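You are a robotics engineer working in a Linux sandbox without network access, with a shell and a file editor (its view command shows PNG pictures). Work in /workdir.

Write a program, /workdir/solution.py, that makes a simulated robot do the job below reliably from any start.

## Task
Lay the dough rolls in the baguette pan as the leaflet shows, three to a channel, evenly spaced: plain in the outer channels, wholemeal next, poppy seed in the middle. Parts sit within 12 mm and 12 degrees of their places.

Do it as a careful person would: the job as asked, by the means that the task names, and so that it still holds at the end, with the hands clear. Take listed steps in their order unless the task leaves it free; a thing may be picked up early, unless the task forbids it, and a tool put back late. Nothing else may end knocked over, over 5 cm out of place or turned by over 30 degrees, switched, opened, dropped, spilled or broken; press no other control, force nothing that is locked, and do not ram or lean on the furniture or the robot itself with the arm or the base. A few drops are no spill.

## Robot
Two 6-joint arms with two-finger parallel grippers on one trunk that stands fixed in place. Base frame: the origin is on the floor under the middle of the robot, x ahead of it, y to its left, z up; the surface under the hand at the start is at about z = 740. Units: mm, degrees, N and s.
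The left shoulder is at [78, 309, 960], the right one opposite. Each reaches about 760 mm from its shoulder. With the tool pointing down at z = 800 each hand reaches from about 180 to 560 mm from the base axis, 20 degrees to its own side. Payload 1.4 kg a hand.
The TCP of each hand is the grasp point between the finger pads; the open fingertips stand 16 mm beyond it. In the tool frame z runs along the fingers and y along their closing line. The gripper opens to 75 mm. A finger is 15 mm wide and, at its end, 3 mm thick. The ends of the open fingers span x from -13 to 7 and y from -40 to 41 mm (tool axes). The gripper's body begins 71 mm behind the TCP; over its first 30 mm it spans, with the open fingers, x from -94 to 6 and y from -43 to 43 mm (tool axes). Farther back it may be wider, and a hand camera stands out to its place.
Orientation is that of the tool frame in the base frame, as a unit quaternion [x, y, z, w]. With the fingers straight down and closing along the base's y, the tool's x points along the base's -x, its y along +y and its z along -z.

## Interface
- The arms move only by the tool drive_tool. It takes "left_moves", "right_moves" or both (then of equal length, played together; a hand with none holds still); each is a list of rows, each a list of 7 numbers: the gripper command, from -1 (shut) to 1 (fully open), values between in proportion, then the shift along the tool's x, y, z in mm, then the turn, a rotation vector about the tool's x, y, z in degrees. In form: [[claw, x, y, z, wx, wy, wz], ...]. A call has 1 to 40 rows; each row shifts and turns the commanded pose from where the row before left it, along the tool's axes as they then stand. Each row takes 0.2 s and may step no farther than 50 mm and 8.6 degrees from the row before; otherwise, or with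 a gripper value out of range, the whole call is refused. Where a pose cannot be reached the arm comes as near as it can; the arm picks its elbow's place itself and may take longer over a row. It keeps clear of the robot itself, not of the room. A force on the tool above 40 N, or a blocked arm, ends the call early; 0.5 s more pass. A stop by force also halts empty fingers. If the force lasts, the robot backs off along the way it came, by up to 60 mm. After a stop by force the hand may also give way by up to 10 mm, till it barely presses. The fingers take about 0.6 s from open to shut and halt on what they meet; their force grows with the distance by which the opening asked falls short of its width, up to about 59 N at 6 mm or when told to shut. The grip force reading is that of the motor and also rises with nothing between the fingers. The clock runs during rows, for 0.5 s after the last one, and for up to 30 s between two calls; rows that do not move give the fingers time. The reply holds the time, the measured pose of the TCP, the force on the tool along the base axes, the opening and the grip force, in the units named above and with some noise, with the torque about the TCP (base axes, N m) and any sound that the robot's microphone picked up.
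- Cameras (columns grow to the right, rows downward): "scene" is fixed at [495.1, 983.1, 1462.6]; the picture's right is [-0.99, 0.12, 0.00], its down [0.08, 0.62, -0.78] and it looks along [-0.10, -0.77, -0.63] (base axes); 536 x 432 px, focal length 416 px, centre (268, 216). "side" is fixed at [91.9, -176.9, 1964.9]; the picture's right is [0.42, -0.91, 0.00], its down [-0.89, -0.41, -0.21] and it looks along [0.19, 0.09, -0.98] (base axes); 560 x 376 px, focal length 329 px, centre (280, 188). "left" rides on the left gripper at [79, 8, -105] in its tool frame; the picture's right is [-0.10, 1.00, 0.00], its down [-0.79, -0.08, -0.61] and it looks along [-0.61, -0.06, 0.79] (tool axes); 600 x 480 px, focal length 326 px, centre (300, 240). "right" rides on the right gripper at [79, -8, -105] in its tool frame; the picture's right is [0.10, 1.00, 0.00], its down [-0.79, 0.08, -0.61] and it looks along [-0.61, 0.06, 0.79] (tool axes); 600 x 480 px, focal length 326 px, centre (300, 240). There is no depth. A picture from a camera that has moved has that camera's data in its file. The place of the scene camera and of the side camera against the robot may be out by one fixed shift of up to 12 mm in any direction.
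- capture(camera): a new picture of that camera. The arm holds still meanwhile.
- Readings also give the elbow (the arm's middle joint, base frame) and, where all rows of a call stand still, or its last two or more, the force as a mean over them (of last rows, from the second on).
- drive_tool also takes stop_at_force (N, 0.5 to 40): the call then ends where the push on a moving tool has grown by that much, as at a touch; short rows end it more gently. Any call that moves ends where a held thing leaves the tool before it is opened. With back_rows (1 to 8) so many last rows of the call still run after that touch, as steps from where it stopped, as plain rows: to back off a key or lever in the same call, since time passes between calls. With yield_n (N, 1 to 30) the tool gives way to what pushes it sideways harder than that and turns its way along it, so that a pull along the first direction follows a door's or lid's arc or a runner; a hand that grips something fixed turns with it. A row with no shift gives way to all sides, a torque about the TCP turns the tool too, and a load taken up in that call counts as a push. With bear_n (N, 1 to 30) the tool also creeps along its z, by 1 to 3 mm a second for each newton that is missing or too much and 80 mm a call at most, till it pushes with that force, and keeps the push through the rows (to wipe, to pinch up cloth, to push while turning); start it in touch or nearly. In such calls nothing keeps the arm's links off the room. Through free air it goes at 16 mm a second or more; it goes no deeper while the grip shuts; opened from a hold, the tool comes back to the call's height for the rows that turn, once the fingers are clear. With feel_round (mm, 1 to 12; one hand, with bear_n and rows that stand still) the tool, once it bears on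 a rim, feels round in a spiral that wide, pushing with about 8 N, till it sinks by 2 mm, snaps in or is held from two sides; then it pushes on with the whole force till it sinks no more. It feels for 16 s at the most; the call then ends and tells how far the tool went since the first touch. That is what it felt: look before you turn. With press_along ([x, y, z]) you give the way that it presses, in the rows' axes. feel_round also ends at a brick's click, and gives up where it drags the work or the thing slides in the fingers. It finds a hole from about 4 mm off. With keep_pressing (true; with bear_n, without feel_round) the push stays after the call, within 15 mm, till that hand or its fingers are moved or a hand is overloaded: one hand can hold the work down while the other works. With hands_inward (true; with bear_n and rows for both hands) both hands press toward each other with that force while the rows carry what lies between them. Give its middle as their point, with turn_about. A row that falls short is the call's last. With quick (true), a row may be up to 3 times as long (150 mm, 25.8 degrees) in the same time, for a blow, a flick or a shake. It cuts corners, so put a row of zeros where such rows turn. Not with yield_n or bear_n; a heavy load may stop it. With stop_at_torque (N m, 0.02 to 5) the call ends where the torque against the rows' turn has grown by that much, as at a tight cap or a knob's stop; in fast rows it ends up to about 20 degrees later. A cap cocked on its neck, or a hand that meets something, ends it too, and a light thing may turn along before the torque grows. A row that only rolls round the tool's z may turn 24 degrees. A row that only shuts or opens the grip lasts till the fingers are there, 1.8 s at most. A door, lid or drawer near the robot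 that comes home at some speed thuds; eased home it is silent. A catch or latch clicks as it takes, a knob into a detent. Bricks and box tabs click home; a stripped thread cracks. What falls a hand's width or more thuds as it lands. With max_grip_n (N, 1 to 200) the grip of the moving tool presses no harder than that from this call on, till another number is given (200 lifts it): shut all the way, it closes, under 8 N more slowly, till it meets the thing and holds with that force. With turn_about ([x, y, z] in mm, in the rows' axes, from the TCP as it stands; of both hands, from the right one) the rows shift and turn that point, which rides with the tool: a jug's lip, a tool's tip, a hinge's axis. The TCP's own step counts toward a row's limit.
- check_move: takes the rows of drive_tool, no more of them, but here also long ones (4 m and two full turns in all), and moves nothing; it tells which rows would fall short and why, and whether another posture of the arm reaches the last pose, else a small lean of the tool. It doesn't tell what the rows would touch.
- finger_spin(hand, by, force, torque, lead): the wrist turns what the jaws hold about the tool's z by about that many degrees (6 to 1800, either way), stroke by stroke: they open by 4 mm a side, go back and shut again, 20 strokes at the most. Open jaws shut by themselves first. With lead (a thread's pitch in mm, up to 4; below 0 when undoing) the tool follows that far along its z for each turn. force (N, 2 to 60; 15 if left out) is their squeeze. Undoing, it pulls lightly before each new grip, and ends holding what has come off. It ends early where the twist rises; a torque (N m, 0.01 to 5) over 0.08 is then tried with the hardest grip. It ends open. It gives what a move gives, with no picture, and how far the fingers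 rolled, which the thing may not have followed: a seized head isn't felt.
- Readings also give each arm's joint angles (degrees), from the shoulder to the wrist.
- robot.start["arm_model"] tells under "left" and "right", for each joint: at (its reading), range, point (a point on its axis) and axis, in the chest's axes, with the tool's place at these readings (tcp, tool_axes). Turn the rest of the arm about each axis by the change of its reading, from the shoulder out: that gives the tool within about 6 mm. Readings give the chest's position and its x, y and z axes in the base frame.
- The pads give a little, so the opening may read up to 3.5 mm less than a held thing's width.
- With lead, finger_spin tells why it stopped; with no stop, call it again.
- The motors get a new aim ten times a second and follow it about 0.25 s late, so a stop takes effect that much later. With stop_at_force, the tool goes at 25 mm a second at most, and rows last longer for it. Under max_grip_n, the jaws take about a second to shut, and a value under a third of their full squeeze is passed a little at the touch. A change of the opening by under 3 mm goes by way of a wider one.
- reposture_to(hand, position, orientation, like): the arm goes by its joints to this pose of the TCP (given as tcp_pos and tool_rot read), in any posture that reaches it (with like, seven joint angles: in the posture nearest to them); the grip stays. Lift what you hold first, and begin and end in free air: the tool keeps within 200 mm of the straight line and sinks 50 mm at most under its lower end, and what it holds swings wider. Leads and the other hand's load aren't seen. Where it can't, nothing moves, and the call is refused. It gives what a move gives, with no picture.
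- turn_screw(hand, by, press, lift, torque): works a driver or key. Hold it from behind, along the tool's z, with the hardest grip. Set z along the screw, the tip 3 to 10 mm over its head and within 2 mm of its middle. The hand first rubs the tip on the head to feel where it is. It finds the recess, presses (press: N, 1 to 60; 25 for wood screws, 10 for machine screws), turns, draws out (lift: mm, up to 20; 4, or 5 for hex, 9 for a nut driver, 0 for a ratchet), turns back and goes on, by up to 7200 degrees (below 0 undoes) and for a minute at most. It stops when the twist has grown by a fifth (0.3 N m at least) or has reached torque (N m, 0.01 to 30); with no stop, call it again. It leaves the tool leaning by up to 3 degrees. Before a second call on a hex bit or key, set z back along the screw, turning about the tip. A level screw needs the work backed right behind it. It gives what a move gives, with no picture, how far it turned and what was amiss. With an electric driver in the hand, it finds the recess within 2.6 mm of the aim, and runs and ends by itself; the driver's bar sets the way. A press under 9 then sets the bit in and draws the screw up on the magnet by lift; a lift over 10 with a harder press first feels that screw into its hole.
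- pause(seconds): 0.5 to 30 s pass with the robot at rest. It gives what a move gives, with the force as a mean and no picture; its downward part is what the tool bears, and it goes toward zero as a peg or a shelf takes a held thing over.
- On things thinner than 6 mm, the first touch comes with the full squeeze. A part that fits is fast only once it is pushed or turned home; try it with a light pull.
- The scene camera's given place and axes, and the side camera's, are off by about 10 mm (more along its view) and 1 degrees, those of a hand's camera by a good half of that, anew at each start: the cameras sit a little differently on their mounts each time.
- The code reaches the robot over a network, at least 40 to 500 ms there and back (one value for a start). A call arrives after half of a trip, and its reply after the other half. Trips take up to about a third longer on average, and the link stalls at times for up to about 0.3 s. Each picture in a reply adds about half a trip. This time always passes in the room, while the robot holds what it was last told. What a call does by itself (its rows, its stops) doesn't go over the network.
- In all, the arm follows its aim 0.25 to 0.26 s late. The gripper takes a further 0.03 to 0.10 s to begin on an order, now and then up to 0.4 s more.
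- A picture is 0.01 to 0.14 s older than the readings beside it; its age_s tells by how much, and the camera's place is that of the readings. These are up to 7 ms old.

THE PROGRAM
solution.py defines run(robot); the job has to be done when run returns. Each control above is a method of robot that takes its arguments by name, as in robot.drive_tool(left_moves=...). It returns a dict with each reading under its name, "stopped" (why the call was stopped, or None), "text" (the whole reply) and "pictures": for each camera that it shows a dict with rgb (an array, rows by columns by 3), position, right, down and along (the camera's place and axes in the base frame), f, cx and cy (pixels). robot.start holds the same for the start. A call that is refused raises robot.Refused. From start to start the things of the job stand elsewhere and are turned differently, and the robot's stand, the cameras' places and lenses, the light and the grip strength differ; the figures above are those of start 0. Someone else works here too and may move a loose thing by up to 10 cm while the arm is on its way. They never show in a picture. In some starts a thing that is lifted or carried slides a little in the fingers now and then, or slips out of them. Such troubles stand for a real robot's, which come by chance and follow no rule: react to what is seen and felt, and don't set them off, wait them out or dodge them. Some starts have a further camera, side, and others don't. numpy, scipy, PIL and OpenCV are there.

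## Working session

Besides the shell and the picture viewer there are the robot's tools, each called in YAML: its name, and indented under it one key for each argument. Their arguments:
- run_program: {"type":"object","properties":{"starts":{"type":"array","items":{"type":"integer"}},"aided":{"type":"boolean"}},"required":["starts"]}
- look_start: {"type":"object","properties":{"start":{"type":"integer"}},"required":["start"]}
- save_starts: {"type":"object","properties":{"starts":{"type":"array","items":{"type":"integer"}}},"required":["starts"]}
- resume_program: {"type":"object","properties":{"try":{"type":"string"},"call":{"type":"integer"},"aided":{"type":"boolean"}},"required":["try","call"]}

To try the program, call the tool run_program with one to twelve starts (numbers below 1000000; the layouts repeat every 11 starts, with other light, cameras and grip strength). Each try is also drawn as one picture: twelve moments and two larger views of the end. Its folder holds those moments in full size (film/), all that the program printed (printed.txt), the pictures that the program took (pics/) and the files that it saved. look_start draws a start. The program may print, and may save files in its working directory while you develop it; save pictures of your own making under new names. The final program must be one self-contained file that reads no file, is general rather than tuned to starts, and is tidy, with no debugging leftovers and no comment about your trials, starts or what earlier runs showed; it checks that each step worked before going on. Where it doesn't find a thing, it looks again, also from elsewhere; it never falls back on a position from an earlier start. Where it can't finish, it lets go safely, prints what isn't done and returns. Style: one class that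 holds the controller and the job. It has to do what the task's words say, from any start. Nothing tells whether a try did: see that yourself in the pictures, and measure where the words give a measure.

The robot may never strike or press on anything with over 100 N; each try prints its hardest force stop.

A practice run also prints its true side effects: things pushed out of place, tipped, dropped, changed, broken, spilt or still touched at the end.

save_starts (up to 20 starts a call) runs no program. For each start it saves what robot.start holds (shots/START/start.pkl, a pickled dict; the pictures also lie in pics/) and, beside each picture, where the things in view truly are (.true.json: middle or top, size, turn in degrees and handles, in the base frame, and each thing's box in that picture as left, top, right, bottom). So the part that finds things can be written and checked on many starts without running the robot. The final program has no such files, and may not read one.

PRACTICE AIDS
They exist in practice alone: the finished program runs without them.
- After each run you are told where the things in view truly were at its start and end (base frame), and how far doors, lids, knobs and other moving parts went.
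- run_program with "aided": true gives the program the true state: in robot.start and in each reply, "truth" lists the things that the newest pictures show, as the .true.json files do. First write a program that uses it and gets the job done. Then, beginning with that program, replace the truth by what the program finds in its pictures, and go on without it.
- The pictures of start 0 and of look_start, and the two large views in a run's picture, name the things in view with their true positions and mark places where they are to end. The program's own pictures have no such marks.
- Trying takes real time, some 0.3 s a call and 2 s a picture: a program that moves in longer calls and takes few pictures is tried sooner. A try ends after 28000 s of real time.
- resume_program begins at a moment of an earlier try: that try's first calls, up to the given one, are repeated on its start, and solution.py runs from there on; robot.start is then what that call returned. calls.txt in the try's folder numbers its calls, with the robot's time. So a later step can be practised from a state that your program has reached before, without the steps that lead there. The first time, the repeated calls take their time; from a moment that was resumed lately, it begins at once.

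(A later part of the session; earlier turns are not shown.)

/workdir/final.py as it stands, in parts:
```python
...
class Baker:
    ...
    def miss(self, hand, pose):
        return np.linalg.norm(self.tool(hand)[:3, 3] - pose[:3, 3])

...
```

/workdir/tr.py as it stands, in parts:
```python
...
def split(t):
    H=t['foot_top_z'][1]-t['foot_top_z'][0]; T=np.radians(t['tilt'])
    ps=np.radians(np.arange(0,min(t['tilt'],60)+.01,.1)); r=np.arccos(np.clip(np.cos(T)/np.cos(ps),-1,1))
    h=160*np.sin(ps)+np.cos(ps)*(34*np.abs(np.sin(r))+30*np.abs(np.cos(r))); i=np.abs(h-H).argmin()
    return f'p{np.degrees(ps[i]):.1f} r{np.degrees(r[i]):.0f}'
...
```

```bash
cd /workdir && cat crop.py snap.py lk.py db.py
```

```text
"""crop.py RUN x y CALL... : crops round the true roll nearest x,y"""
exec(open('off.py').read())
from replay import files
def crops(run,x,y,calls):
    run='runs/'+run; L=pickle.load(open(run+'/log.pkl','rb')); F=files(run); out=[]
    for c in calls:
        n,k,r=L[c]; assert n=='capture',(c,n); p=dict(r['pictures'][k['camera']],rgb=cv2.imread(F[c])[...,::-1].copy()); v=view_of(p)
        t=min((t for t in r['truth'] if 'roll' in t['name']),key=lambda t:np.hypot(t['centre'][0]-x,t['centre'][1]-y))
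        P=project(v,carry(np.linalg.inv(v.eye)@shift(*t['centre'])@spin(Z,t['yaw']*DEG),grid([-95,95],[-25,25],[0]))); (l,tp),(rr,b)=P.min(0),P.max(0); cx,cy=(l+rr)/2,(tp+b)/2; h=max(rr-l,b-tp)*.6+5
        M=np.array([[250/h,0,250-cx*250/h],[0,250/h,250-cy*250/h]]); im=cv2.warpAffine(p['rgb'][...,::-1],M,(500,500),flags=cv2.INTER_CUBIC)
        cv2.putText(im,f"c{c} T{t['tilt']}",(5,20),0,.7,(0,0,255),2); out.append(im)
    return out
if __name__=='__main__':
    out=[]
    for a in ' '.join(sys.argv[1:]).split(','):
        a=a.split(); out+=crops(a[0],float(a[1]),float(a[2]),map(int,a[3:]))
    out+=[out[0]*0]*(-len(out)%4); cv2.imwrite('crop.png',np.vstack([np.hstack(out[i:i+4]) for i in range(0,len(out),4)]))
from replay import *
exec(open('snapfn.py').read())
run='runs/'+sys.argv[1]; G={}; exec(compile(open(run+'/solution.py').read(),'sol','exec'),G); look=G['Baker'].look; S={}
def spy(B,hand,search=False):
    S[len(B.robot.log)]=(_snapshot(B),search); return look(B,hand,search)
G['Baker'].look=spy; G['Baker'].run=lambda B:(B.survey() and (B.make_room(),B.fill_pan()))
try: G['run'](Replay(run))
except Done: pass
pickle.dump(S,open(run+'/snaps.pkl','wb')); print(run,len(S))
"""restores the state before a look and repeats the look with the present code"""
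exec(open('off.py').read())
from replay import files
import copy
class Looks:
    def __init__(s,run):
        s.run=run; run='runs/'+run; s.L=pickle.load(open(run+'/log.pkl','rb')); s.S=pickle.load(open(run+'/snaps.pkl','rb')); s.F=files(run)
        s.base=Baker(SimpleNamespace(start=s.L[0][2]))
    def restore(s,c):
        st,search=copy.deepcopy(s.S[c]); B=copy.copy(s.base); B.__dict__.update(st); B.rng=np.random.default_rng(0)
        for h in SIDES: B.arms[h].open_view=s.base.arms[h].open_view
        if isinstance(B.boards,list): B.boards=dict(zip(SIDES,B.boards))
        for r in B.rolls+B.lost:
            for k,v in dict(restings=0,strikes=0,slips=0,old_belief=None,last_yaw=0).items(): r.__dict__.setdefault(k,v)
        h=s.L[c][1]['camera']; B.reply=[l[2] for l in s.L[:c] if 'left_tcp_pos' in l[2]][-1]
        B.snap=lambda hand:B.view_from(h,dict(s.L[c][2]['pictures'][h],rgb=cv2.imread(s.F[c])[...,::-1].copy()))
        B.robot=SimpleNamespace(pause=lambda **k:B.reply)
        return B,h,search
    def truth(s,c,B,roll):
        pose=B.pose_of(roll)
        for h,a in B.arms.items():
            if a.held is roll: pose=B.tool(h)@pose
        T=[t for t in s.L[c][2]['truth'] if 'roll' in t['name']]
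        if not T: return None,np.full(3,999.)
        t=min(T,key=lambda t:np.linalg.norm(axis_of(t)-pose[:3,3])); return t,pose[:3,3]-axis_of(t)
def crop(v,sight,size=260,K=1):
    x,y=(sight.pixels[:,2].mean(0)*K).astype(int); return np.pad(draw(v,[sight],K),((size//2,)*2,(size//2,)*2,(0,0)))[y:y+size,x:x+size]
"""db.py RUN.. : discovery benchmark: forget the odd rolls in view, discover them again"""
exec(open('lk.py').read())
from multiprocessing import Pool
def one(run):
    R=Looks(run); out=[]; false=[]; ims=[]
    for c in R.S:
        B,h,search=R.restore(c)
        T=[t for t in R.L[c][2]['truth'] if 'roll' in t['name']]
        eye=(B.tool(h)@B.arms[h].mount)
        pan=B.pose_of(B.pan)
        odd=[t for t in T if (t['centre'][0]>660 or t['centre'][2]<764 and not over_pan(np.array(t['centre'])-pan[:3,3])) and t['centre'][2]<772]
        v0=B.arms[h].open_view
        odd=[t for t in odd if B.sight_quality(v0,eye,np.array([t['centre']],float),60)[0]>.15]
        if not odd: continue
        for r in B.lying():
            if any(np.linalg.norm(B.mean[r.block,:3]-t['centre'])<30 for t in odd): B.forget(r)
        old=list(B.rolls); v=B.look(h,True); new=without(B.rolls,old)
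        for t in odd:
            hit=[r for r in new if np.linalg.norm(B.mean[r.block,:3]-axis_of(t))<16 and r.kind==kind_of(t)]
            out.append((kind_of(t)[:2]+str(np.round(t['centre'][:2]).astype(int).tolist())+f"T{t['tilt']}",c,bool(hit)))
        for r in new:
            if not any(np.linalg.norm(B.mean[r.block,:3]-axis_of(t))<16 and r.kind==kind_of(t) for t in T): false.append((c,r.kind[:2],B.mean[r.block,:3].round().tolist()))
    s=run
    for k in dict.fromkeys(o[0] for o in out):
        o=[x for x in out if x[0]==k]; s+=f"\n  {k} {sum(x[2] for x in o)}/{len(o)} missed {[x[1] for x in o if not x[2]][:8]}"
    return s+f"\n  false {false}",sum(o[2] for o in out),len(out)
if __name__=='__main__':
    with Pool(2) as p: res=p.map(one,sys.argv[1:],1)
    print('\n'.join(r[0] for r in res)); print('total',sum(r[1] for r in res),sum(r[2] for r in res))
```

```bash
cd /workdir && awk '/ c41[0-9] /,/ c441 /' runs/032_start10/trace.txt | cut -c1-200 | head -30; echo; awk '/ c210 /,/ c300 /' runs/032_start10/trace.txt | cut -c1-200 | grep -v "seek"
```

```text
 889.2 c410 p115   ease True miss[-0.5  0.5  0.3] [ 349.6 -244.   776.7] lean-0 pitch-0 F[-0.7 -1.3  4.6]
 889.2 c410 p115   seat0 T3 at [351.0, -244.0, 761.0] tool [ 349.6 -244.   776.7] F[-0.7 -1.3  4.6]
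 894.0 c411 p115   pressed T7 at [351.0, -243.0, 761.0] tool [ 351.2 -243.1  775. ] F[-1.8 -0.6  4.1]
 894.0 c411 p115   seat1 T7 at [351.0, -243.0, 761.0] tool [ 351.2 -243.1  775. ] F[-1.8 -0.6  4.1]
 896.2 c412 p115   gap 37 -> 36.8
 897.6 c413 p115   back T7 at [351.0, -243.0, 761.0] tool [ 351.3 -243.4  776.5] F[ 0.1  0.8 -2.1]
 899.6 c415 p116   look r n16 [fi93 wh100* po96 wh90 pl60 pl67 pa80 bo100] wh[ 350. -243.  759.] y88 p-0 t0(0.97) |err[-1.1 -0.  -0.3] y-1 T7
 899.6 c415 p116 STUDY wh[ 477. -606.  754.] y2 p-1 t0(0.25) |err[ 140.  -106.1  -11.2] y89 T1 (0s)
 904.8 c417 p117   forget wh[ 478. -607.  753.] y3 p-1 t-0(0.25) |err[ 141.1 -107.2  -12. ] y90 T1
 904.8 c417 p117   look r n15 [fi81 wh19? bo44] pl[ 337. -501.  765.] y93 p0 t0(1.00) |err[-0.5 -0.7  0.1] y-0 T1
 904.8 c417 p117 STUDY wh[671. 420. 765.] y84 p-0 t0(0.20) |err[ 2.  -1.1 -0.6] y0 T1 (0s)
 913.2 c420 p118   look l n15 [fi93 wh96* wh32 bo13] wh[671. 420. 765.] y84 p-0 t0(0.22) |err[ 2.  -1.1 -0.6] y0 T1
 913.2 c420 p118   studied from -69 r246 found 0.96 share 1.00 -> 144:0.48 0:0.22 -40:0.11 | err[ 2.  -1.1 -0.6] y0 T1
 913.2 c420 p118 PLAN left wh[671. 420. 765.] y84 p-0 t0(0.22) |err[ 2.  -1.1 -0.6] y0 T1 -> board try0 cost42.7 s-26 lean20 pitch8 depth4.0 gap54 slide2 elbow34 (1s)
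 919.6 c422 p119   look l n15 [fi98 wh100* wh45? wh100 pa100 bo97] wh[671. 420. 765.] y84 p-0 t0(0.22) |err[ 2.  -1.1 -0.5] y0 T1
 922.9 c424 p120   look l n15 [fi98 wh100* wh65 wh17? bo80] wh[671. 420. 765.] y84 p-0 t0(0.23) |err[ 2.  -1.1 -0.5] y0 T1
 931.9 c429 p120   ease True miss[ 2.  -0.1  3.4] [666.3 394.6 779.3] lean20 pitch8 F[-6.8 -0.8  4.4]
 934.5 c430 p120   gap 0 -> 33.2
 934.5 c430 p120   pick True gap 33.2
 937.0 c432 p121   look l n15 [fi80 wh100* wh67 pa43 bo71] wh[642. 412. 822.] y86 p1 t1(0.23) |err[ 0.7 -4.6  0. ] y-1 T2
 947.3 c435 p122   look l n15 [fi91 wh100* pl100 pl96 bo17] wh[342. 371. 802.] y-91 p1 t12(0.23) |err[ 1.5 -1.6 -1. ] y0 T13
 953.7 c438 p122   ease True miss[0.3 1.4 0.1] [340.7 393.5 779.7] lean8 pitch8 F[-1.9  1.2  2. ]
 955.3 c439 p122   back T1 at [339.0, 368.0, 767.0] tool [340.5 393.3 781.6] F[-1.   0.3 -1.5]
 957.3 c441 p123   look l n15 [fi100 wh100* pl100 pl100 bo89] wh[340. 367. 765.] y-90 p-0 t0(0.29) |err[ 0.6 -0.7  0.1] y1 T1

 482.7 c210 p58   forget wh[484. 136. 783.] y90 p-2 t0(0.10) |err[-23.1   1.   23.8] y1 T3
 482.7 c210 p58   look l n15 [fi86 wh0? po95 wh100* pl95 wh100 pl97 pa94 bo89] wh[507. 135. 758.] y90 p-2 t0(0.96) |err[-0.  -0.5 -0.9] y1 T3
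 482.7 c210 p58 STUDY po[ 772. -458.  754.] y119 p0 t0(0.35) |err[-1.8 -1.1  0.9] y1 T143 (0s)
 493.1 c213 p59   look r n15 [fi95 po64* bo82] po[ 771. -457.  754.] y118 p-0 t-0(0.22) |err[-3.2  0.4  0.9] y0 T143
 493.1 c213 p59   studied from 1 r228 found 0.64 share 1.00 -> 0:0.24 144:0.14 116:0.07 | err[-3.2  0.4  0.9] y0 T143
 493.1 c213 p59 PLAN right po[ 771. -457.  754.] y118 p-0 t-0(0.22) |err[-3.2  0.4  0.9] y0 T143 -> board try0 cost56.6 s-2 lean44 pitch-27 depth-0.2 gap47 slide5 elbow33 (0s)
 497.1 c215 p60   look r n15 [fi80 po92* bo68] po[ 772. -458.  753.] y118 p0 t0(0.27) |err[-2.4 -0.6 -0.3] y0 T143
 500.5 c217 p61   look r n15 [fi12 po67* bo80] po[ 775. -459.  752.] y118 p1 t0(0.30) |err[ 0.7 -2.4 -1.1] y-0 T143
 513.4 c222 p61   ease True miss[ 4.7 -0.5  6.1] [ 772.4 -465.2  767.2] lean45 pitch-29 F[-1.4  1.6  4.3]
 516.0 c223 p61   gap 0 -> 30.7
 516.0 c223 p61   pick True gap 30.7
 519.8 c225 p62   look r n15 [fi76 po39* bo32] po[ 718. -441.  794.] y121 p-2 t-1(0.30) |err[-11.1   4.8  10.5] y38 T129
   STOP call 226 stopped in row 8 (right hand): the held thing left the tool; the commanded pose is now the measured one 
 524.7 c228 p62   forget po[9. 0. 8.] y-0 p45 t-136(0.30) |err[-420.  -134.  -751.5] y90 T2
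 526.5 c229 p62   gap 75 -> 74.4
 526.5 c230 p63   look r n15 [fi85 bo89] po[ 610. -490.  765.] y101 p0 t56(0.40) |err[ 2.2 -5.6  0.1] y1 T143
 537.0 c233 p64   look l n15 [fi93 po68* wh97 pl91 wh100 pl80 pl100 pa100 bo100] po[428. 135. 759.] y90 p-0 t0(0.97) |err[-0.7  0.7  0.2] y-0 T2
 541.0 c235 p65   look l n15 [fi79 po71* wh100 wh100 pl86 wh100 pl57 pa90 bo100] po[428. 135. 759.] y90 p-0 t0(0.97) |err[-0.8  0.6  0.1] y-0 T2
 552.2 c238 p66   look r n15 [fi83 po57* bo100] po[ 610. -489.  765.] y100 p0 t36(0.47) |err[ 2.1 -5.4  0.1] y0 T143
 556.2 c240 p67   look r n15 [fi78 po89* pl97 wh100 bo75] po[ 609. -489.  766.] y100 p0 t36(0.50) |err[ 1.  -5.2  0.3] y-0 T143
 556.2 c240 p67 STUDY po[ 609. -489.  766.] y100 p0 t36(0.50) |err[ 1.  -5.2  0.3] y-0 T143 (0s)
 561.7 c242 p68   look r n15 [fi93 po76* pa90 bo82] po[ 609. -489.  766.] y100 p1 t40(0.90) |err[ 1.1 -5.   0.3] y-0 T143
 561.7 c242 p68   studied from -55 r174 found 0.76 share 1.00 -> 40:0.98 | err[ 1.1 -5.   0.3] y-0 T143
 561.7 c242 p68 STUDY po[ 609. -489.  766.] y100 p1 t40(0.90) |err[ 1.1 -5.   0.3] y-0 T143 (0s)
 565.1 c244 p69   look r n15 [fi78 po75* pa100 bo60] po[ 609. -489.  766.] y100 p1 t40(0.92) |err[ 1.  -5.   0.3] y-0 T143
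 565.1 c244 p69   studied from -42 r255 found 0.75 share 1.00 -> 40:0.99 | err[ 1.  -5.   0.3] y-0 T143
 565.1 c244 p69 STUDY po[ 609. -489.  766.] y100 p1 t40(0.92) |err[ 1.  -5.   0.3] y-0 T143 (0s)
 570.6 c246 p70   look r n15 [fi98 po63* pl100 pa96 bo89] po[ 609. -489.  766.] y100 p1 t40(0.97) |err[ 0.9 -5.2  0.4] y-0 T143
 570.6 c246 p70   studied from -36 r215 found 0.63 share 1.00 -> 40:1.00 | err[ 0.9 -5.2  0.4] y-0 T143
 570.6 c246 p70 PLAN right po[ 609. -489.  766.] y100 p1 t40(0.97) |err[ 0.9 -5.2  0.4] y-0 T143 -> board try1 cost15.6 s17 lean4 pitch-25 depth4.0 gap55 slide0 elbow35 (0s)
 576.8 c248 p71   look r n16 [fi81 po67* bo98] po[ 607. -484.  768.] y101 p1 t40(0.97) |err[-1.1  0.2  2.2] y1 T143
 579.8 c250 p72   look r n16 [fi88 po98* wh68 bo93] po[ 607. -484.  767.] y101 p1 t40(0.97) |err[-1.   0.1  1.7] y1 T143
 588.4 c255 p72   ease True miss[-1.2 -0.2 -2.5] [ 601.9 -467.6  775.3] lean4 pitch-24 F[0.9 0.7 1.2]
 591.0 c256 p72   gap 0 -> 32.5
 591.0 c256 p72   pick True gap 32.5
 593.4 c258 p73   look r n16 [fi70 po97* wh58 bo90] po[ 587. -457.  825.] y101 p-1 t42(0.97) |err[-1.8  1.4  2.9] y1 T144
 599.2 c261 p74   look r n16 [fi77 po92* wh60 bo68] po[ 613. -494.  791.] y120 p-1 t13(0.97) |err[-3.2  0.   2.3] y1 T115
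 608.0 c266 p74   ease True miss[ 1.7 -0.9  2.6] [ 632.6 -485.2  777.4] lean32 pitch-21 F[-4.2  0.   2.3]
 609.8 c267 p74   back T143 at [658.0, -493.0, 764.0] tool [ 636.1 -483.2  782.4] F[ 1.4 -1.7 -2.1]
 612.0 c269 p75   look r n16 [fi81 wh37? po100* bo47] po[ 648. -496.  766.] y120 p0 t0(0.75) |err[-8.1 -4.   0.5] y0 T143
 612.0 c269 p75 STUDY wh[ 500. -533.  766.] y5 p-1 t-144(0.73) |err[-155.7  -40.7    0.4] y65 T143 (0s)
 616.3 c271 p76   forget wh[ 500. -533.  766.] y5 p-1 t-144(0.73) |err[-155.8  -41.     0.3] y65 T143
 616.3 c271 p76   look r n15 [fi59 wh19? pl100* wh100 bo97] pl[ 336. -500.  765.] y92 p0 t0(0.99) |err[-0.7 -0.3  0. ] y-1 T1
 616.3 c271 p76 STUDY po[ 648. -496.  766.] y120 p0 t-0(0.75) |err[-8.  -4.   0.5] y0 T143 (0s)
 621.2 c273 p77   look r n15 [fi88 po79* pa69 bo52] po[ 648. -496.  766.] y120 p0 t0(0.85) |err[-7.7 -3.9  0.8] y0 T143
 621.2 c273 p77   studied from -67 r266 found 0.79 share 1.00 -> 0:0.85 -180:0.07 144:0.03 | err[-7.7 -3.9  0.8] y0 T143
 621.2 c273 p77 PLAN right po[ 648. -496.  766.] y120 p0 t0(0.85) |err[-7.7 -3.9  0.8] y0 T143 -> board try2 cost13.9 s5 lean16 pitch-23 depth4.0 gap55 slide0 elbow39 (0s)
 625.4 c275 p78   look r n15 [fi14 po100* bo47] po[ 649. -496.  766.] y120 p1 t0(0.85) |err[-6.6 -3.9  0.4] y-0 T143
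 628.3 c277 p79   look r n15 [fi85 po88* bo37] po[ 650. -496.  766.] y120 p1 t0(0.86) |err[-6.2 -4.   0.2] y-0 T143
 633.7 c280 p79   ease True miss[0.1 0.5 0.6] [ 644.8 -492.6  776.6] lean16 pitch-24 F[-9.3  4.7  2.4]
 636.3 c281 p79   gap 0 -> 34.5
 636.3 c281 p79   pick True gap 34.5
 638.9 c283 p80   look r n15 [fi70 po81* bo82] po[ 612. -478.  820.] y118 p2 t1(0.86) |err[-4.  -0.6  4.8] y-1 T144
 644.9 c286 p81   look r n15 [fi80 po91* wh67 pl100 pa93 bo72] po[ 479. -506.  794.] y-179 p-2 t4(0.86) |err[-1.2 -1.2  1.5] y-0 T147
 650.9 c289 p81   ease True miss[-0.6 -0.5  1.3] [ 491.1 -502.2  781. ] lean12 pitch-24 F[-6.2  2.3  2.2]
 652.5 c290 p81   back T143 at [496.0, -499.0, 764.0] tool [ 492.5 -502.1  783.7] F[-0.9 -0.8 -1.2]
 654.9 c292 p82   look r n15 [fi93 po93* wh75 pl93 pa97 bo68] po[ 494. -501.  765.] y180 p1 t0(0.86) |err[-1.8 -2.  -0.1] y1 T143
 654.9 c292 p82 STUDY po[ 494. -501.  765.] y180 p1 t0(0.86) |err[-1.8 -2.  -0.1] y1 T143 (0s)
 659.4 c294 p83   look r n15 [fi78 po73* pa47 bo71] po[ 493. -500.  767.] y179 p2 t164(0.38) |err[-2.6 -1.3  1.2] y0 T143
 659.4 c294 p83   studied from 58 r222 found 0.73 share 1.00 -> 164:0.42 136:0.41 0:0.05 | err[-2.6 -1.3  1.2] y0 T143
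 659.4 c294 p83 STUDY po[ 493. -500.  767.] y179 p2 t164(0.38) |err[-2.6 -1.3  1.2] y0 T143 (0s)
 663.4 c296 p84   look r n15 [fi88 po56* pl100 bo89] po[ 495. -501.  766.] y179 p2 t144(0.83) |err[-1.3 -2.1  0.5] y0 T143
 663.4 c296 p84   studied from 39 r172 found 0.56 share 1.00 -> 144:0.84 124:0.14 | err[-1.3 -2.1  0.5] y0 T143
 663.4 c296 p84 STUDY po[ 495. -501.  766.] y179 p2 t144(0.83) |err[-1.3 -2.1  0.5] y0 T143 (0s)
 667.0 c298 p85   look r n15 [fi76 po97* pl92 bo87] po[ 495. -501.  766.] y179 p2 t144(0.98) |err[-1.4 -2.1  0.4] y0 T143
 667.0 c298 p85   studied from 33 r202 found 0.97 share 1.00 -> 144:0.99 | err[-1.4 -2.1  0.4] y0 T143
 667.0 c298 p85 PLAN right po[ 495. -501.  766.] y179 p2 t144(0.98) |err[-1.4 -2.1  0.4] y0 T143 -> board try3 cost45.3 s15 lean-20 pitch-17 depth4.0 gap55 slide1 elbow98 (1s)
 673.0 c300 p86   look r n15 [fi95 po87* wh60 pl92 pa100 bo72] po[ 495. -501.  766.] y179 p2 t144(0.99) |err[-1.2 -1.8  0.7] y0 T143
```

```bash
cd /workdir && cat > st3.py <<'EOF'
import sys,glob,re,numpy as np
rows=[]
for run in sorted(sum((glob.glob(f'runs/{a}*') for a in sys.argv[1:]),[])):
    T=open(run+'/trace.txt').read().split('\n')
    for i,l in enumerate(T):
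        if 'seat0' in l:
            plan=[x for x in T[:i] if 'PLAN' in x][-1]; j=max(k for k in range(i) if 'PLAN' in T[k])
            looks=[re.search(r' t(-?\d+)\(.*T(\d+)',x) for x in T[j:i] if ' look ' in x]
            pick=[x for x in T[j:i] if 'ease' in x][0]; gap=[x for x in T[j:i] if 'pick' in x][0].split()[-1]
            nx=[x for x in T[i:i+8] if re.search('seat0|seat1|back|look',x)][:4]
            t=[int(re.findall(r'T(\d+)',x)[-1]) for x in nx]
            tool=[np.array(re.search(r'tool \[(.*?)\]',x).group(1).split(),float) for x in nx[:2]]; at=[np.array(eval(re.search(r'at (\[.*?\])',x).group(1))) for x in nx[:3]]
            ease=T[i-1]
            rows.append((t[-1],f"{run[5:]:12s}{l.split()[1]:5s}{plan.split()[4][0]} {plan.split()[5][:2]} {re.search(r'-> (\S+)',plan).group(1):>2s} {' '.join(re.search(r'(s-?\d+) (lean\S+) (pitch\S+)',plan).groups()):22s} pickz{re.search(r'miss\[(.*?)\]',pick).group(1).split()[2]:>5s} g{gap} T{[int(m.group(2)) for m in looks if m]} {t} {' '.join(re.search(r'(lean\S+) (pitch\S+)',ease).groups())} miss{re.search(r'miss(\[.*?\])',ease).group(1)} dtool{(tool[1]-tool[0]).round(1)} z{at[0][2]:.0f} dx{at[1][0]-at[0][0]:.0f},{at[2][0]-at[0][0]:.0f}"))
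for t,s in sorted(rows)[::-1][:int(30)]: print(s)
EOF
python3 st3.py 032
```

```text
032_start10 c159 r wh  4 s5 lean16 pitch-15     pickz -0.5 g34.4 T[1, 1, 1, 1] [1, 2, 8, 11] lean16 pitch-15 miss[0.7 0.4 0.6] dtool[ 1.   1.3 -2.4] z764 dx2,1
032_start8  c88  r pl  1 s-2 lean8 pitch8       pickz -1.1 g33.6 T[1, 1, 2, 2] [3, 3, 9, 9] lean8 pitch8 miss[ 0.3  0.4 -1. ] dtool[ 1.7 -1.6 -0.2] z762 dx0,-1
032_start6  c559 r pl 13 s0 lean-4 pitch-0      pickz  0.9 g32.0 T[3, 3, 3, 2] [4, 9, 9, 9] lean-4 pitch0 miss[ 1.4 -0.2  0.2] dtool[-1.2  1.  -2.4] z761 dx-1,-1
032_start6  c519 r wh 11 s-12 lean-8 pitch0     pickz -1.2 g33.1 T[3, 3, 3, 2] [3, 3, 9, 9] lean-8 pitch0 miss[-0.1  0.7  1.4] dtool[ 2.1  0.3 -2.4] z764 dx2,1
032_start10 c593 r pl 13 s0 lean4 pitch-0       pickz -1.1 g33.5 T[3, 3, 1, 1] [1, 7, 9, 9] lean4 pitch-0 miss[0.1 0.2 1. ] dtool[ 1.2  0.8 -2.9] z762 dx1,1
032_start1  c80  r pl  1 s-14 lean8 pitch8      pickz -0.7 g32.8 T[1, 1, 3, 8] [8, 9, 9, 9] lean8 pitch9 miss[0.6 1.  0.8] dtool[ 0.1 -1.  -1. ] z761 dx0,0
032_start6  c100 r pl  2 s-14 lean8 pitch8      pickz -3.2 g34.3 T[1, 1, 1, 1] [1, 2, 8, 8] lean8 pitch9 miss[ 1.4 -0.4 -0.4] dtool[ 3.  -0.8 -2.3] z764 dx3,1
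032_start10 c385 r po  7 s2 lean0 pitch-8       pickz -0.5 g32.9 T[1, 1, 1, 6] [5, 5, 8, 8] lean0 pitch-7 miss[ 0.1 -0.3 -1. ] dtool[2.  1.5 0.3] z762 dx0,1
032_start8  c220 l po  6 s-0 lean0 pitch0       pickz  0.1 g32.8 T[1, 1, 3, 2] [3, 4, 7, 7] lean-0 pitch1 miss[-0.4  1.1  0.3] dtool[ 0.8 -1.  -2. ] z763 dx0,0
032_start6  c320 l wh  9 s-0 lean0 pitch-0      pickz -0.3 g32.6 T[3, 3, 2, 4] [3, 4, 7, 7] lean0 pitch1 miss[-0.4  1.2  0.2] dtool[ 0.8  0.5 -0.6] z762 dx1,1
032_start10 c410 r wh 10 s0 lean0 pitch-0       pickz  0.5 g32.9 T[1, 1, 1, 1] [3, 7, 7, 7] lean-0 pitch-0 miss[-0.5  0.5  0.3] dtool[ 1.6  0.9 -1.7] z761 dx0,0
032_start6  c539 l pl 12 s-0 lean-4 pitch-0     pickz  0.1 g32.8 T[3, 3, 2, 4] [3, 4, 6, 6] lean-4 pitch0 miss[0.1 0.8 1. ] dtool[ 1.8 -0.1 -1. ] z762 dx1,1
032_start6  c53  l pl  0 s-5 lean8 pitch16      pickz -0.5 g33.7 T[1, 1, 1, 4] [2, 3, 6, 6] lean7 pitch16 miss[-0.1  0.1 -1.1] dtool[ 0.3 -1.2 -0.4] z762 dx0,1
032_start6  c367 r wh 10 s0 lean-0 pitch0       pickz  -1. g32.8 T[3, 3, 3, 5] [3, 6, 6, 6] lean0 pitch1 miss[1.2 0.8 1.2] dtool[ 1.7  0.4 -1.3] z761 dx0,0
032_start6  c147 r wh  4 s2 lean8 pitch-8       pickz -0.5 g33.8 T[1, 1, 3, 1] [2, 4, 6, 6] lean7 pitch-8 miss[ 0.9  0.3 -0.1] dtool[ 1.2  1.8 -1.3] z762 dx1,1
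032_start10 c542 l pl 12 s-0 lean0 pitch-0      pickz -0.3 g32.6 T[1, 1, 2, 4] [3, 6, 6, 6] lean-0 pitch1 miss[ 0.4 -0.6 -0.4] dtool[ 1.8  1.3 -0.9] z762 dx1,1
032_start1  c482 l pl 14 s-12 lean0 pitch0      pickz  0.4 g32.4 T[3, 3, 3, 6] [5, 6, 6, 6] lean0 pitch0 miss[0.1 0.7 0.8] dtool[-0.2  0.7 -2. ] z763 dx0,0
032_start1  c104 r pl  2 s-23 lean-16 pitch-38  pickz -0.5 g33.6 T[1, 1, 3, 2] [2, 2, 4, 6] lean-17 pitch-40 miss[ 1.   1.  -0.1] dtool[ 3.3 -1.3 -1.6] z765 dx1,0
032_start8  c111 l pl  2 s14 lean-8 pitch8      pickz  1.2 g32.9 T[1, 1, 2, 2] [3, 4, 5, 5] lean-8 pitch8 miss[ 0.7  0.1 -0.4] dtool[0.7 1.1 0.3] z762 dx0,0
032_start6  c170 l wh  5 s-14 lean4 pitch-8     pickz   1. g31.5 T[1, 1, 2, 4] [3, 3, 5, 5] lean5 pitch-7 miss[0.8 1.5 1.2] dtool[ 2.3  0.8 -0.6] z762 dx1,1
032_start10 c742 l po  8 s-10 lean8 pitch-8     pickz -0.1 g31.9 T[3, 3, 3, 3] [3, 3, 5, 5] lean8 pitch-7 miss[ 0.3 -0.6  0.5] dtool[ 1.3 -1.  -1.6] z763 dx1,2
032_start1  c439 r pl 13 s0 lean0 pitch-0       pickz -1.1 g32.7 T[1, 1, 3, 3] [4, 5, 5, 5] lean0 pitch0 miss[-0.2 -1.   0.7] dtool[ 0.4 -0.3 -1. ] z762 dx0,1
032_start1  c343 r wh 10 s0 lean-0 pitch0       pickz -0.5 g32.6 T[1, 1, 2, 3] [3, 5, 5, 5] lean0 pitch-0 miss[-0.7 -0.1  0.3] dtool[ 1.8 -0.6 -0.5] z762 dx0,0
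032_start1  c255 l po  6 s-0 lean0 pitch-0      pickz -0.2 g32.5 T[1, 1, 3, 3] [5, 5, 5, 5] lean0 pitch1 miss[-0.9  0.5 -0.1] dtool[ 0.2  1.6 -0.4] z761 dx1,1
032_start8  c64  l pl  0 s-14 lean16 pitch8     pickz -0.7 g33.9 T[1, 1, 2, 3] [2, 2, 4, 4] lean16 pitch9 miss[ 0.2 -0.4 -0.8] dtool[ 0.5 -1.5 -2.6] z764 dx1,0
032_start8  c299 r po  7 s-17 lean-4 pitch16    pickz   1. g31.3 T[3, 3, 3, 3] [3, 4, 4, 4] lean-4 pitch14 miss[0.9 0.1 0. ] dtool[ 0.4 -0.6 -1.2] z762 dx-1,-1
032_start8  c132 l wh  3 s-0 lean0 pitch-0      pickz  0.7 g32.8 T[1, 1, 0, 1] [1, 1, 4, 4] lean-0 pitch0 miss[ 0.  -0.3 -0.5] dtool[-0.1 -0.3 -0.2] z762 dx0,0
032_start10 c181 r wh  5 s0 lean-4 pitch-0      pickz -0.9 g33.3 T[1, 1, 2, 0] [3, 3, 4, 4] lean-4 pitch0 miss[-0.6  0.6 -0.9] dtool[ 0.1 -0.5 -1.6] z762 dx0,0
032_start1  c59  l pl  0 s-0 lean-4 pitch0      pickz -1.1 g33.0 T[1, 1, 2, 1] [3, 4, 4, 4] lean-3 pitch1 miss[-1.2 -0.9 -0.5] dtool[-1.1  1.5 -2.9] z762 dx0,0
032_start1  c322 l wh  9 s-2 lean-4 pitch-8     pickz -1.7 g32.6 T[3, 3, 2, 2] [3, 3, 4, 4] lean-3 pitch-7 miss[-0.4 -0.5 -0.3] dtool[-0.2  0.5 -0.4] z762 dx0,-1
```

```bash
cd /workdir && cat > st4.py <<'EOF'
import sys,glob,re,numpy as np
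def rows_of(pats):
  rows=[]
  for run in sorted(sum((glob.glob(f'runs/{a}*') for a in pats),[])):
    T=open(run+'/trace.txt').read().split('\n')
    for i,l in enumerate(T):
        if 'seat0' in l:
            j=max(k for k in range(i) if 'PLAN' in T[k]); plan=T[j]
            nx=[x for x in T[i:i+9] if re.search('seat0|seat1|back|look',x)][:4]
            t=[int(re.findall(r'T(\d+)',x)[-1]) for x in nx]
            if t[0]>25: continue
            tool=np.array([np.array(re.search(r'tool \[(.*?)\]',x).group(1).split(),float) for x in nx[:3]]); at=np.array([np.array(eval(re.search(r'at (\[.*?\])',x).group(1))) for x in nx[:3]])
            F=np.array([np.array(re.search(r'F\[(.*?)\]',x).group(1).split(),float) for x in nx[:3]])
            lean=int(re.search(r'lean(\S+)',T[i-1]).group(1)); pitch=int(re.search(r'pitch(\S+)',T[i-1]).group(1))
            rows.append(dict(run=run[5:],c=l.split()[1],t=t,tool=tool,at=at,F=F,lean=lean,pitch=pitch,s=int(re.search(r' s(-?\d+)',plan).group(1)),place=re.search(r'-> (\S+)',plan).group(1)))
  return rows
if __name__=='__main__':
  R=rows_of(sys.argv[1:])
  for z in range(760,766):
    print('z seat1',z,[(r['t'][1]-r['t'][0],r['t'][3]-r['t'][1],r['lean']) for r in R if r['at'][1,2]==z])
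  for lo,hi in ((0,2),(2,6),(6,12),(12,40)):
    U=[r for r in R if lo<=abs(r['lean'])<hi]; print('lean',lo,len(U),np.mean([r['t'] for r in U],0).round(1),sorted(r['t'][3] for r in U))
EOF
python3 st4.py 032 031; cat exp14.py | head -60
```

```text
z seat1 760 []
z seat1 761 [(1, 0, 4), (0, 3, -8), (1, 1, 8), (-1, 2, -16), (1, 0, 8), (1, 2, -7), (1, 0, 0), (2, 0, 16), (1, 0, 0), (1, -1, 4), (0, 0, 0), (2, 0, 4), (0, 1, 0), (1, 0, -3), (1, 0, 8), (1, 0, -1), (0, 1, -4), (2, -1, 0), (0, 0, 0), (0, 1, 4), (0, 1, -3), (2, 0, 0), (1, 0, 0), (0, 0, 0), (1, 0, 0), (1, 0, 0), (1, 1, -8), (1, 0, 4), (2, -1, 0), (-1, 0, -1), (0, 1, -4), (0, 1, -1), (0, 3, 0), (4, 0, 0), (1, 1, 0), (3, 0, 0), (6, 2, 4), (1, 0, -4), (0, 2, 8), (2, -1, 0), (2, 2, 7), (0, 2, 5), (0, 0, 0), (1, 0, 0), (1, 0, -4), (3, 0, 0), (1, 2, -4), (5, 0, -4), (1, 1, -8), (1, 0, 0), (0, 0, 0), (1, 3, 0), (1, 0, -4), (1, 2, 0), (1, 0, 4), (1, 0, 1), (1, 0, -4), (2, 0, -1), (0, 0, -1), (0, -2, 0)]
z seat1 762 [(0, 5, -13), (-1, 5, 6), (-1, 7, 16), (0, 2, 23), (-1, 3, 0), (0, 3, 0), (1, 3, 7), (1, 6, 8), (0, 1, 0), (1, 3, 0), (0, 6, -8), (-1, 3, -8), (0, 2, 16), (0, 6, 8), (0, 3, 0)]
z seat1 763 [(-1, 6, 16), (0, 1, -17), (1, 9, 16)]
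z seat1 764 [(1, 12, -20), (0, 4, -17)]
z seat1 765 []
lean 0 36 [2.2 3.  3.5 3.6] [2, 2, 2, 2, 2, 2, 2, 2, 2, 2, 2, 2, 2, 2, 3, 3, 3, 3, 3, 3, 3, 3, 3, 3, 4, 4, 5, 5, 5, 6, 6, 6, 7, 7, 7, 8]
lean 2 18 [2.4 3.7 4.2 4.2] [2, 2, 2, 2, 2, 2, 2, 3, 4, 4, 4, 4, 4, 5, 6, 9, 9, 9]
lean 6 15 [2.3 2.9 5.5 5.6] [2, 2, 3, 3, 4, 5, 5, 6, 6, 6, 7, 8, 9, 9, 9]
lean 12 11 [2.6 2.7 6.8 7.3] [2, 3, 4, 4, 6, 6, 7, 8, 11, 13, 16]

VAR = {}; OUT = []
VARIANTS = [dict(n='V1', depth=0.0, press=0, wig=0, force=12, first=5), dict(n='V2', depth=0.0, press=3, wig=0.7, force=12, first=5),
            dict(n='V3', depth=0.0, press=7, wig=1, force=26, first=5), dict(n='V4', depth=-1.4, press=5, wig=1, force=12, first=5)]
def _note(B, hand, tag):
    t = _true_roll(B, B.tool(hand)[:3, 3]); pan = [p for p in B.robot.start['truth'] if 'pan' in p['name']][0]['centre']; tool = B.tool(hand)
    VAR[tag] = dict(T=t['tilt'], x=(t['centre'][0] - pan[0] + 39) % 78 - 39, z=t['centre'][2] - 761, tx=(tool[X, 3] - pan[0] + 39) % 78 - 39, tz=tool[Z, 3], lean=np.arcsin(tool[Z, Y]) / DEG, pitch=np.arcsin(tool[Z, X]) / DEG, gap=B.reply[hand + '_finger_gap'], F=B.reply[hand + '_force'])
def _seat(B, hand, pose):
    _note(B, hand, 'down')
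    if VAR['press']:
        x, y, _ = B.pose_of(B.pan)[:3, :1] * np.array([0, 3.5, -3.5, 2.5, -2.5, 0]) * VAR['wig']
        B.drive(hand, B.joints_for(hand, shift(x, y, -VAR['press']) @ pose), 4.01)
    _note(B, hand, 'pressed')
    if VAR['first']:
        B.set_gap(hand, B.reply[hand + '_finger_gap'] + VAR['first'])
    _note(B, hand, 'opened')
_let_go = Baker.let_go
def _let(B, hand):
    global OPENING
    OPENING = 9.0 - VAR['first'] * ('opened' in VAR); _let_go(B, hand); OPENING = 9.0
    t = min((t for t in B.robot.truth if 'roll' in t['name']), key=lambda t: np.linalg.norm(np.array(t['centre']) - B.tool(hand)[:3, 3] + [0, 0, 90]))
    VAR['end'] = t['tilt']
Baker.seat = _seat; Baker.let_go = _let
def _fill(B):
    global SHALLOW, GRIP_FORCE
    k = int(B.robot.start['left_tcp_pos'][0] * 10)
    for i in range(24):
        for r in B.rolls:
            if B.in_pan(r) or B.mean[r.block, X] > 670 or not B.ready(r): r.tries = 99; r.looks = 99
        VAR.clear(); VAR.update(VARIANTS[(i + k) % len(VARIANTS)]); SHALLOW, GRIP_FORCE = VAR['depth'], float(VAR['force'])
        step = B.next_step()
        if not step: break
        if step.hand and step.place:
            B.carry_out(step); OUT.append(dict(VAR, place=step.place.number, s=step.grip[X, 3], lost=bool(without([step.roll], B.rolls)))); _pickle.dump(OUT, open('exp.pkl', 'wb'))
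        else: step.roll.tries = step.roll.looks = 99
Baker.fill_pan = _fill
```

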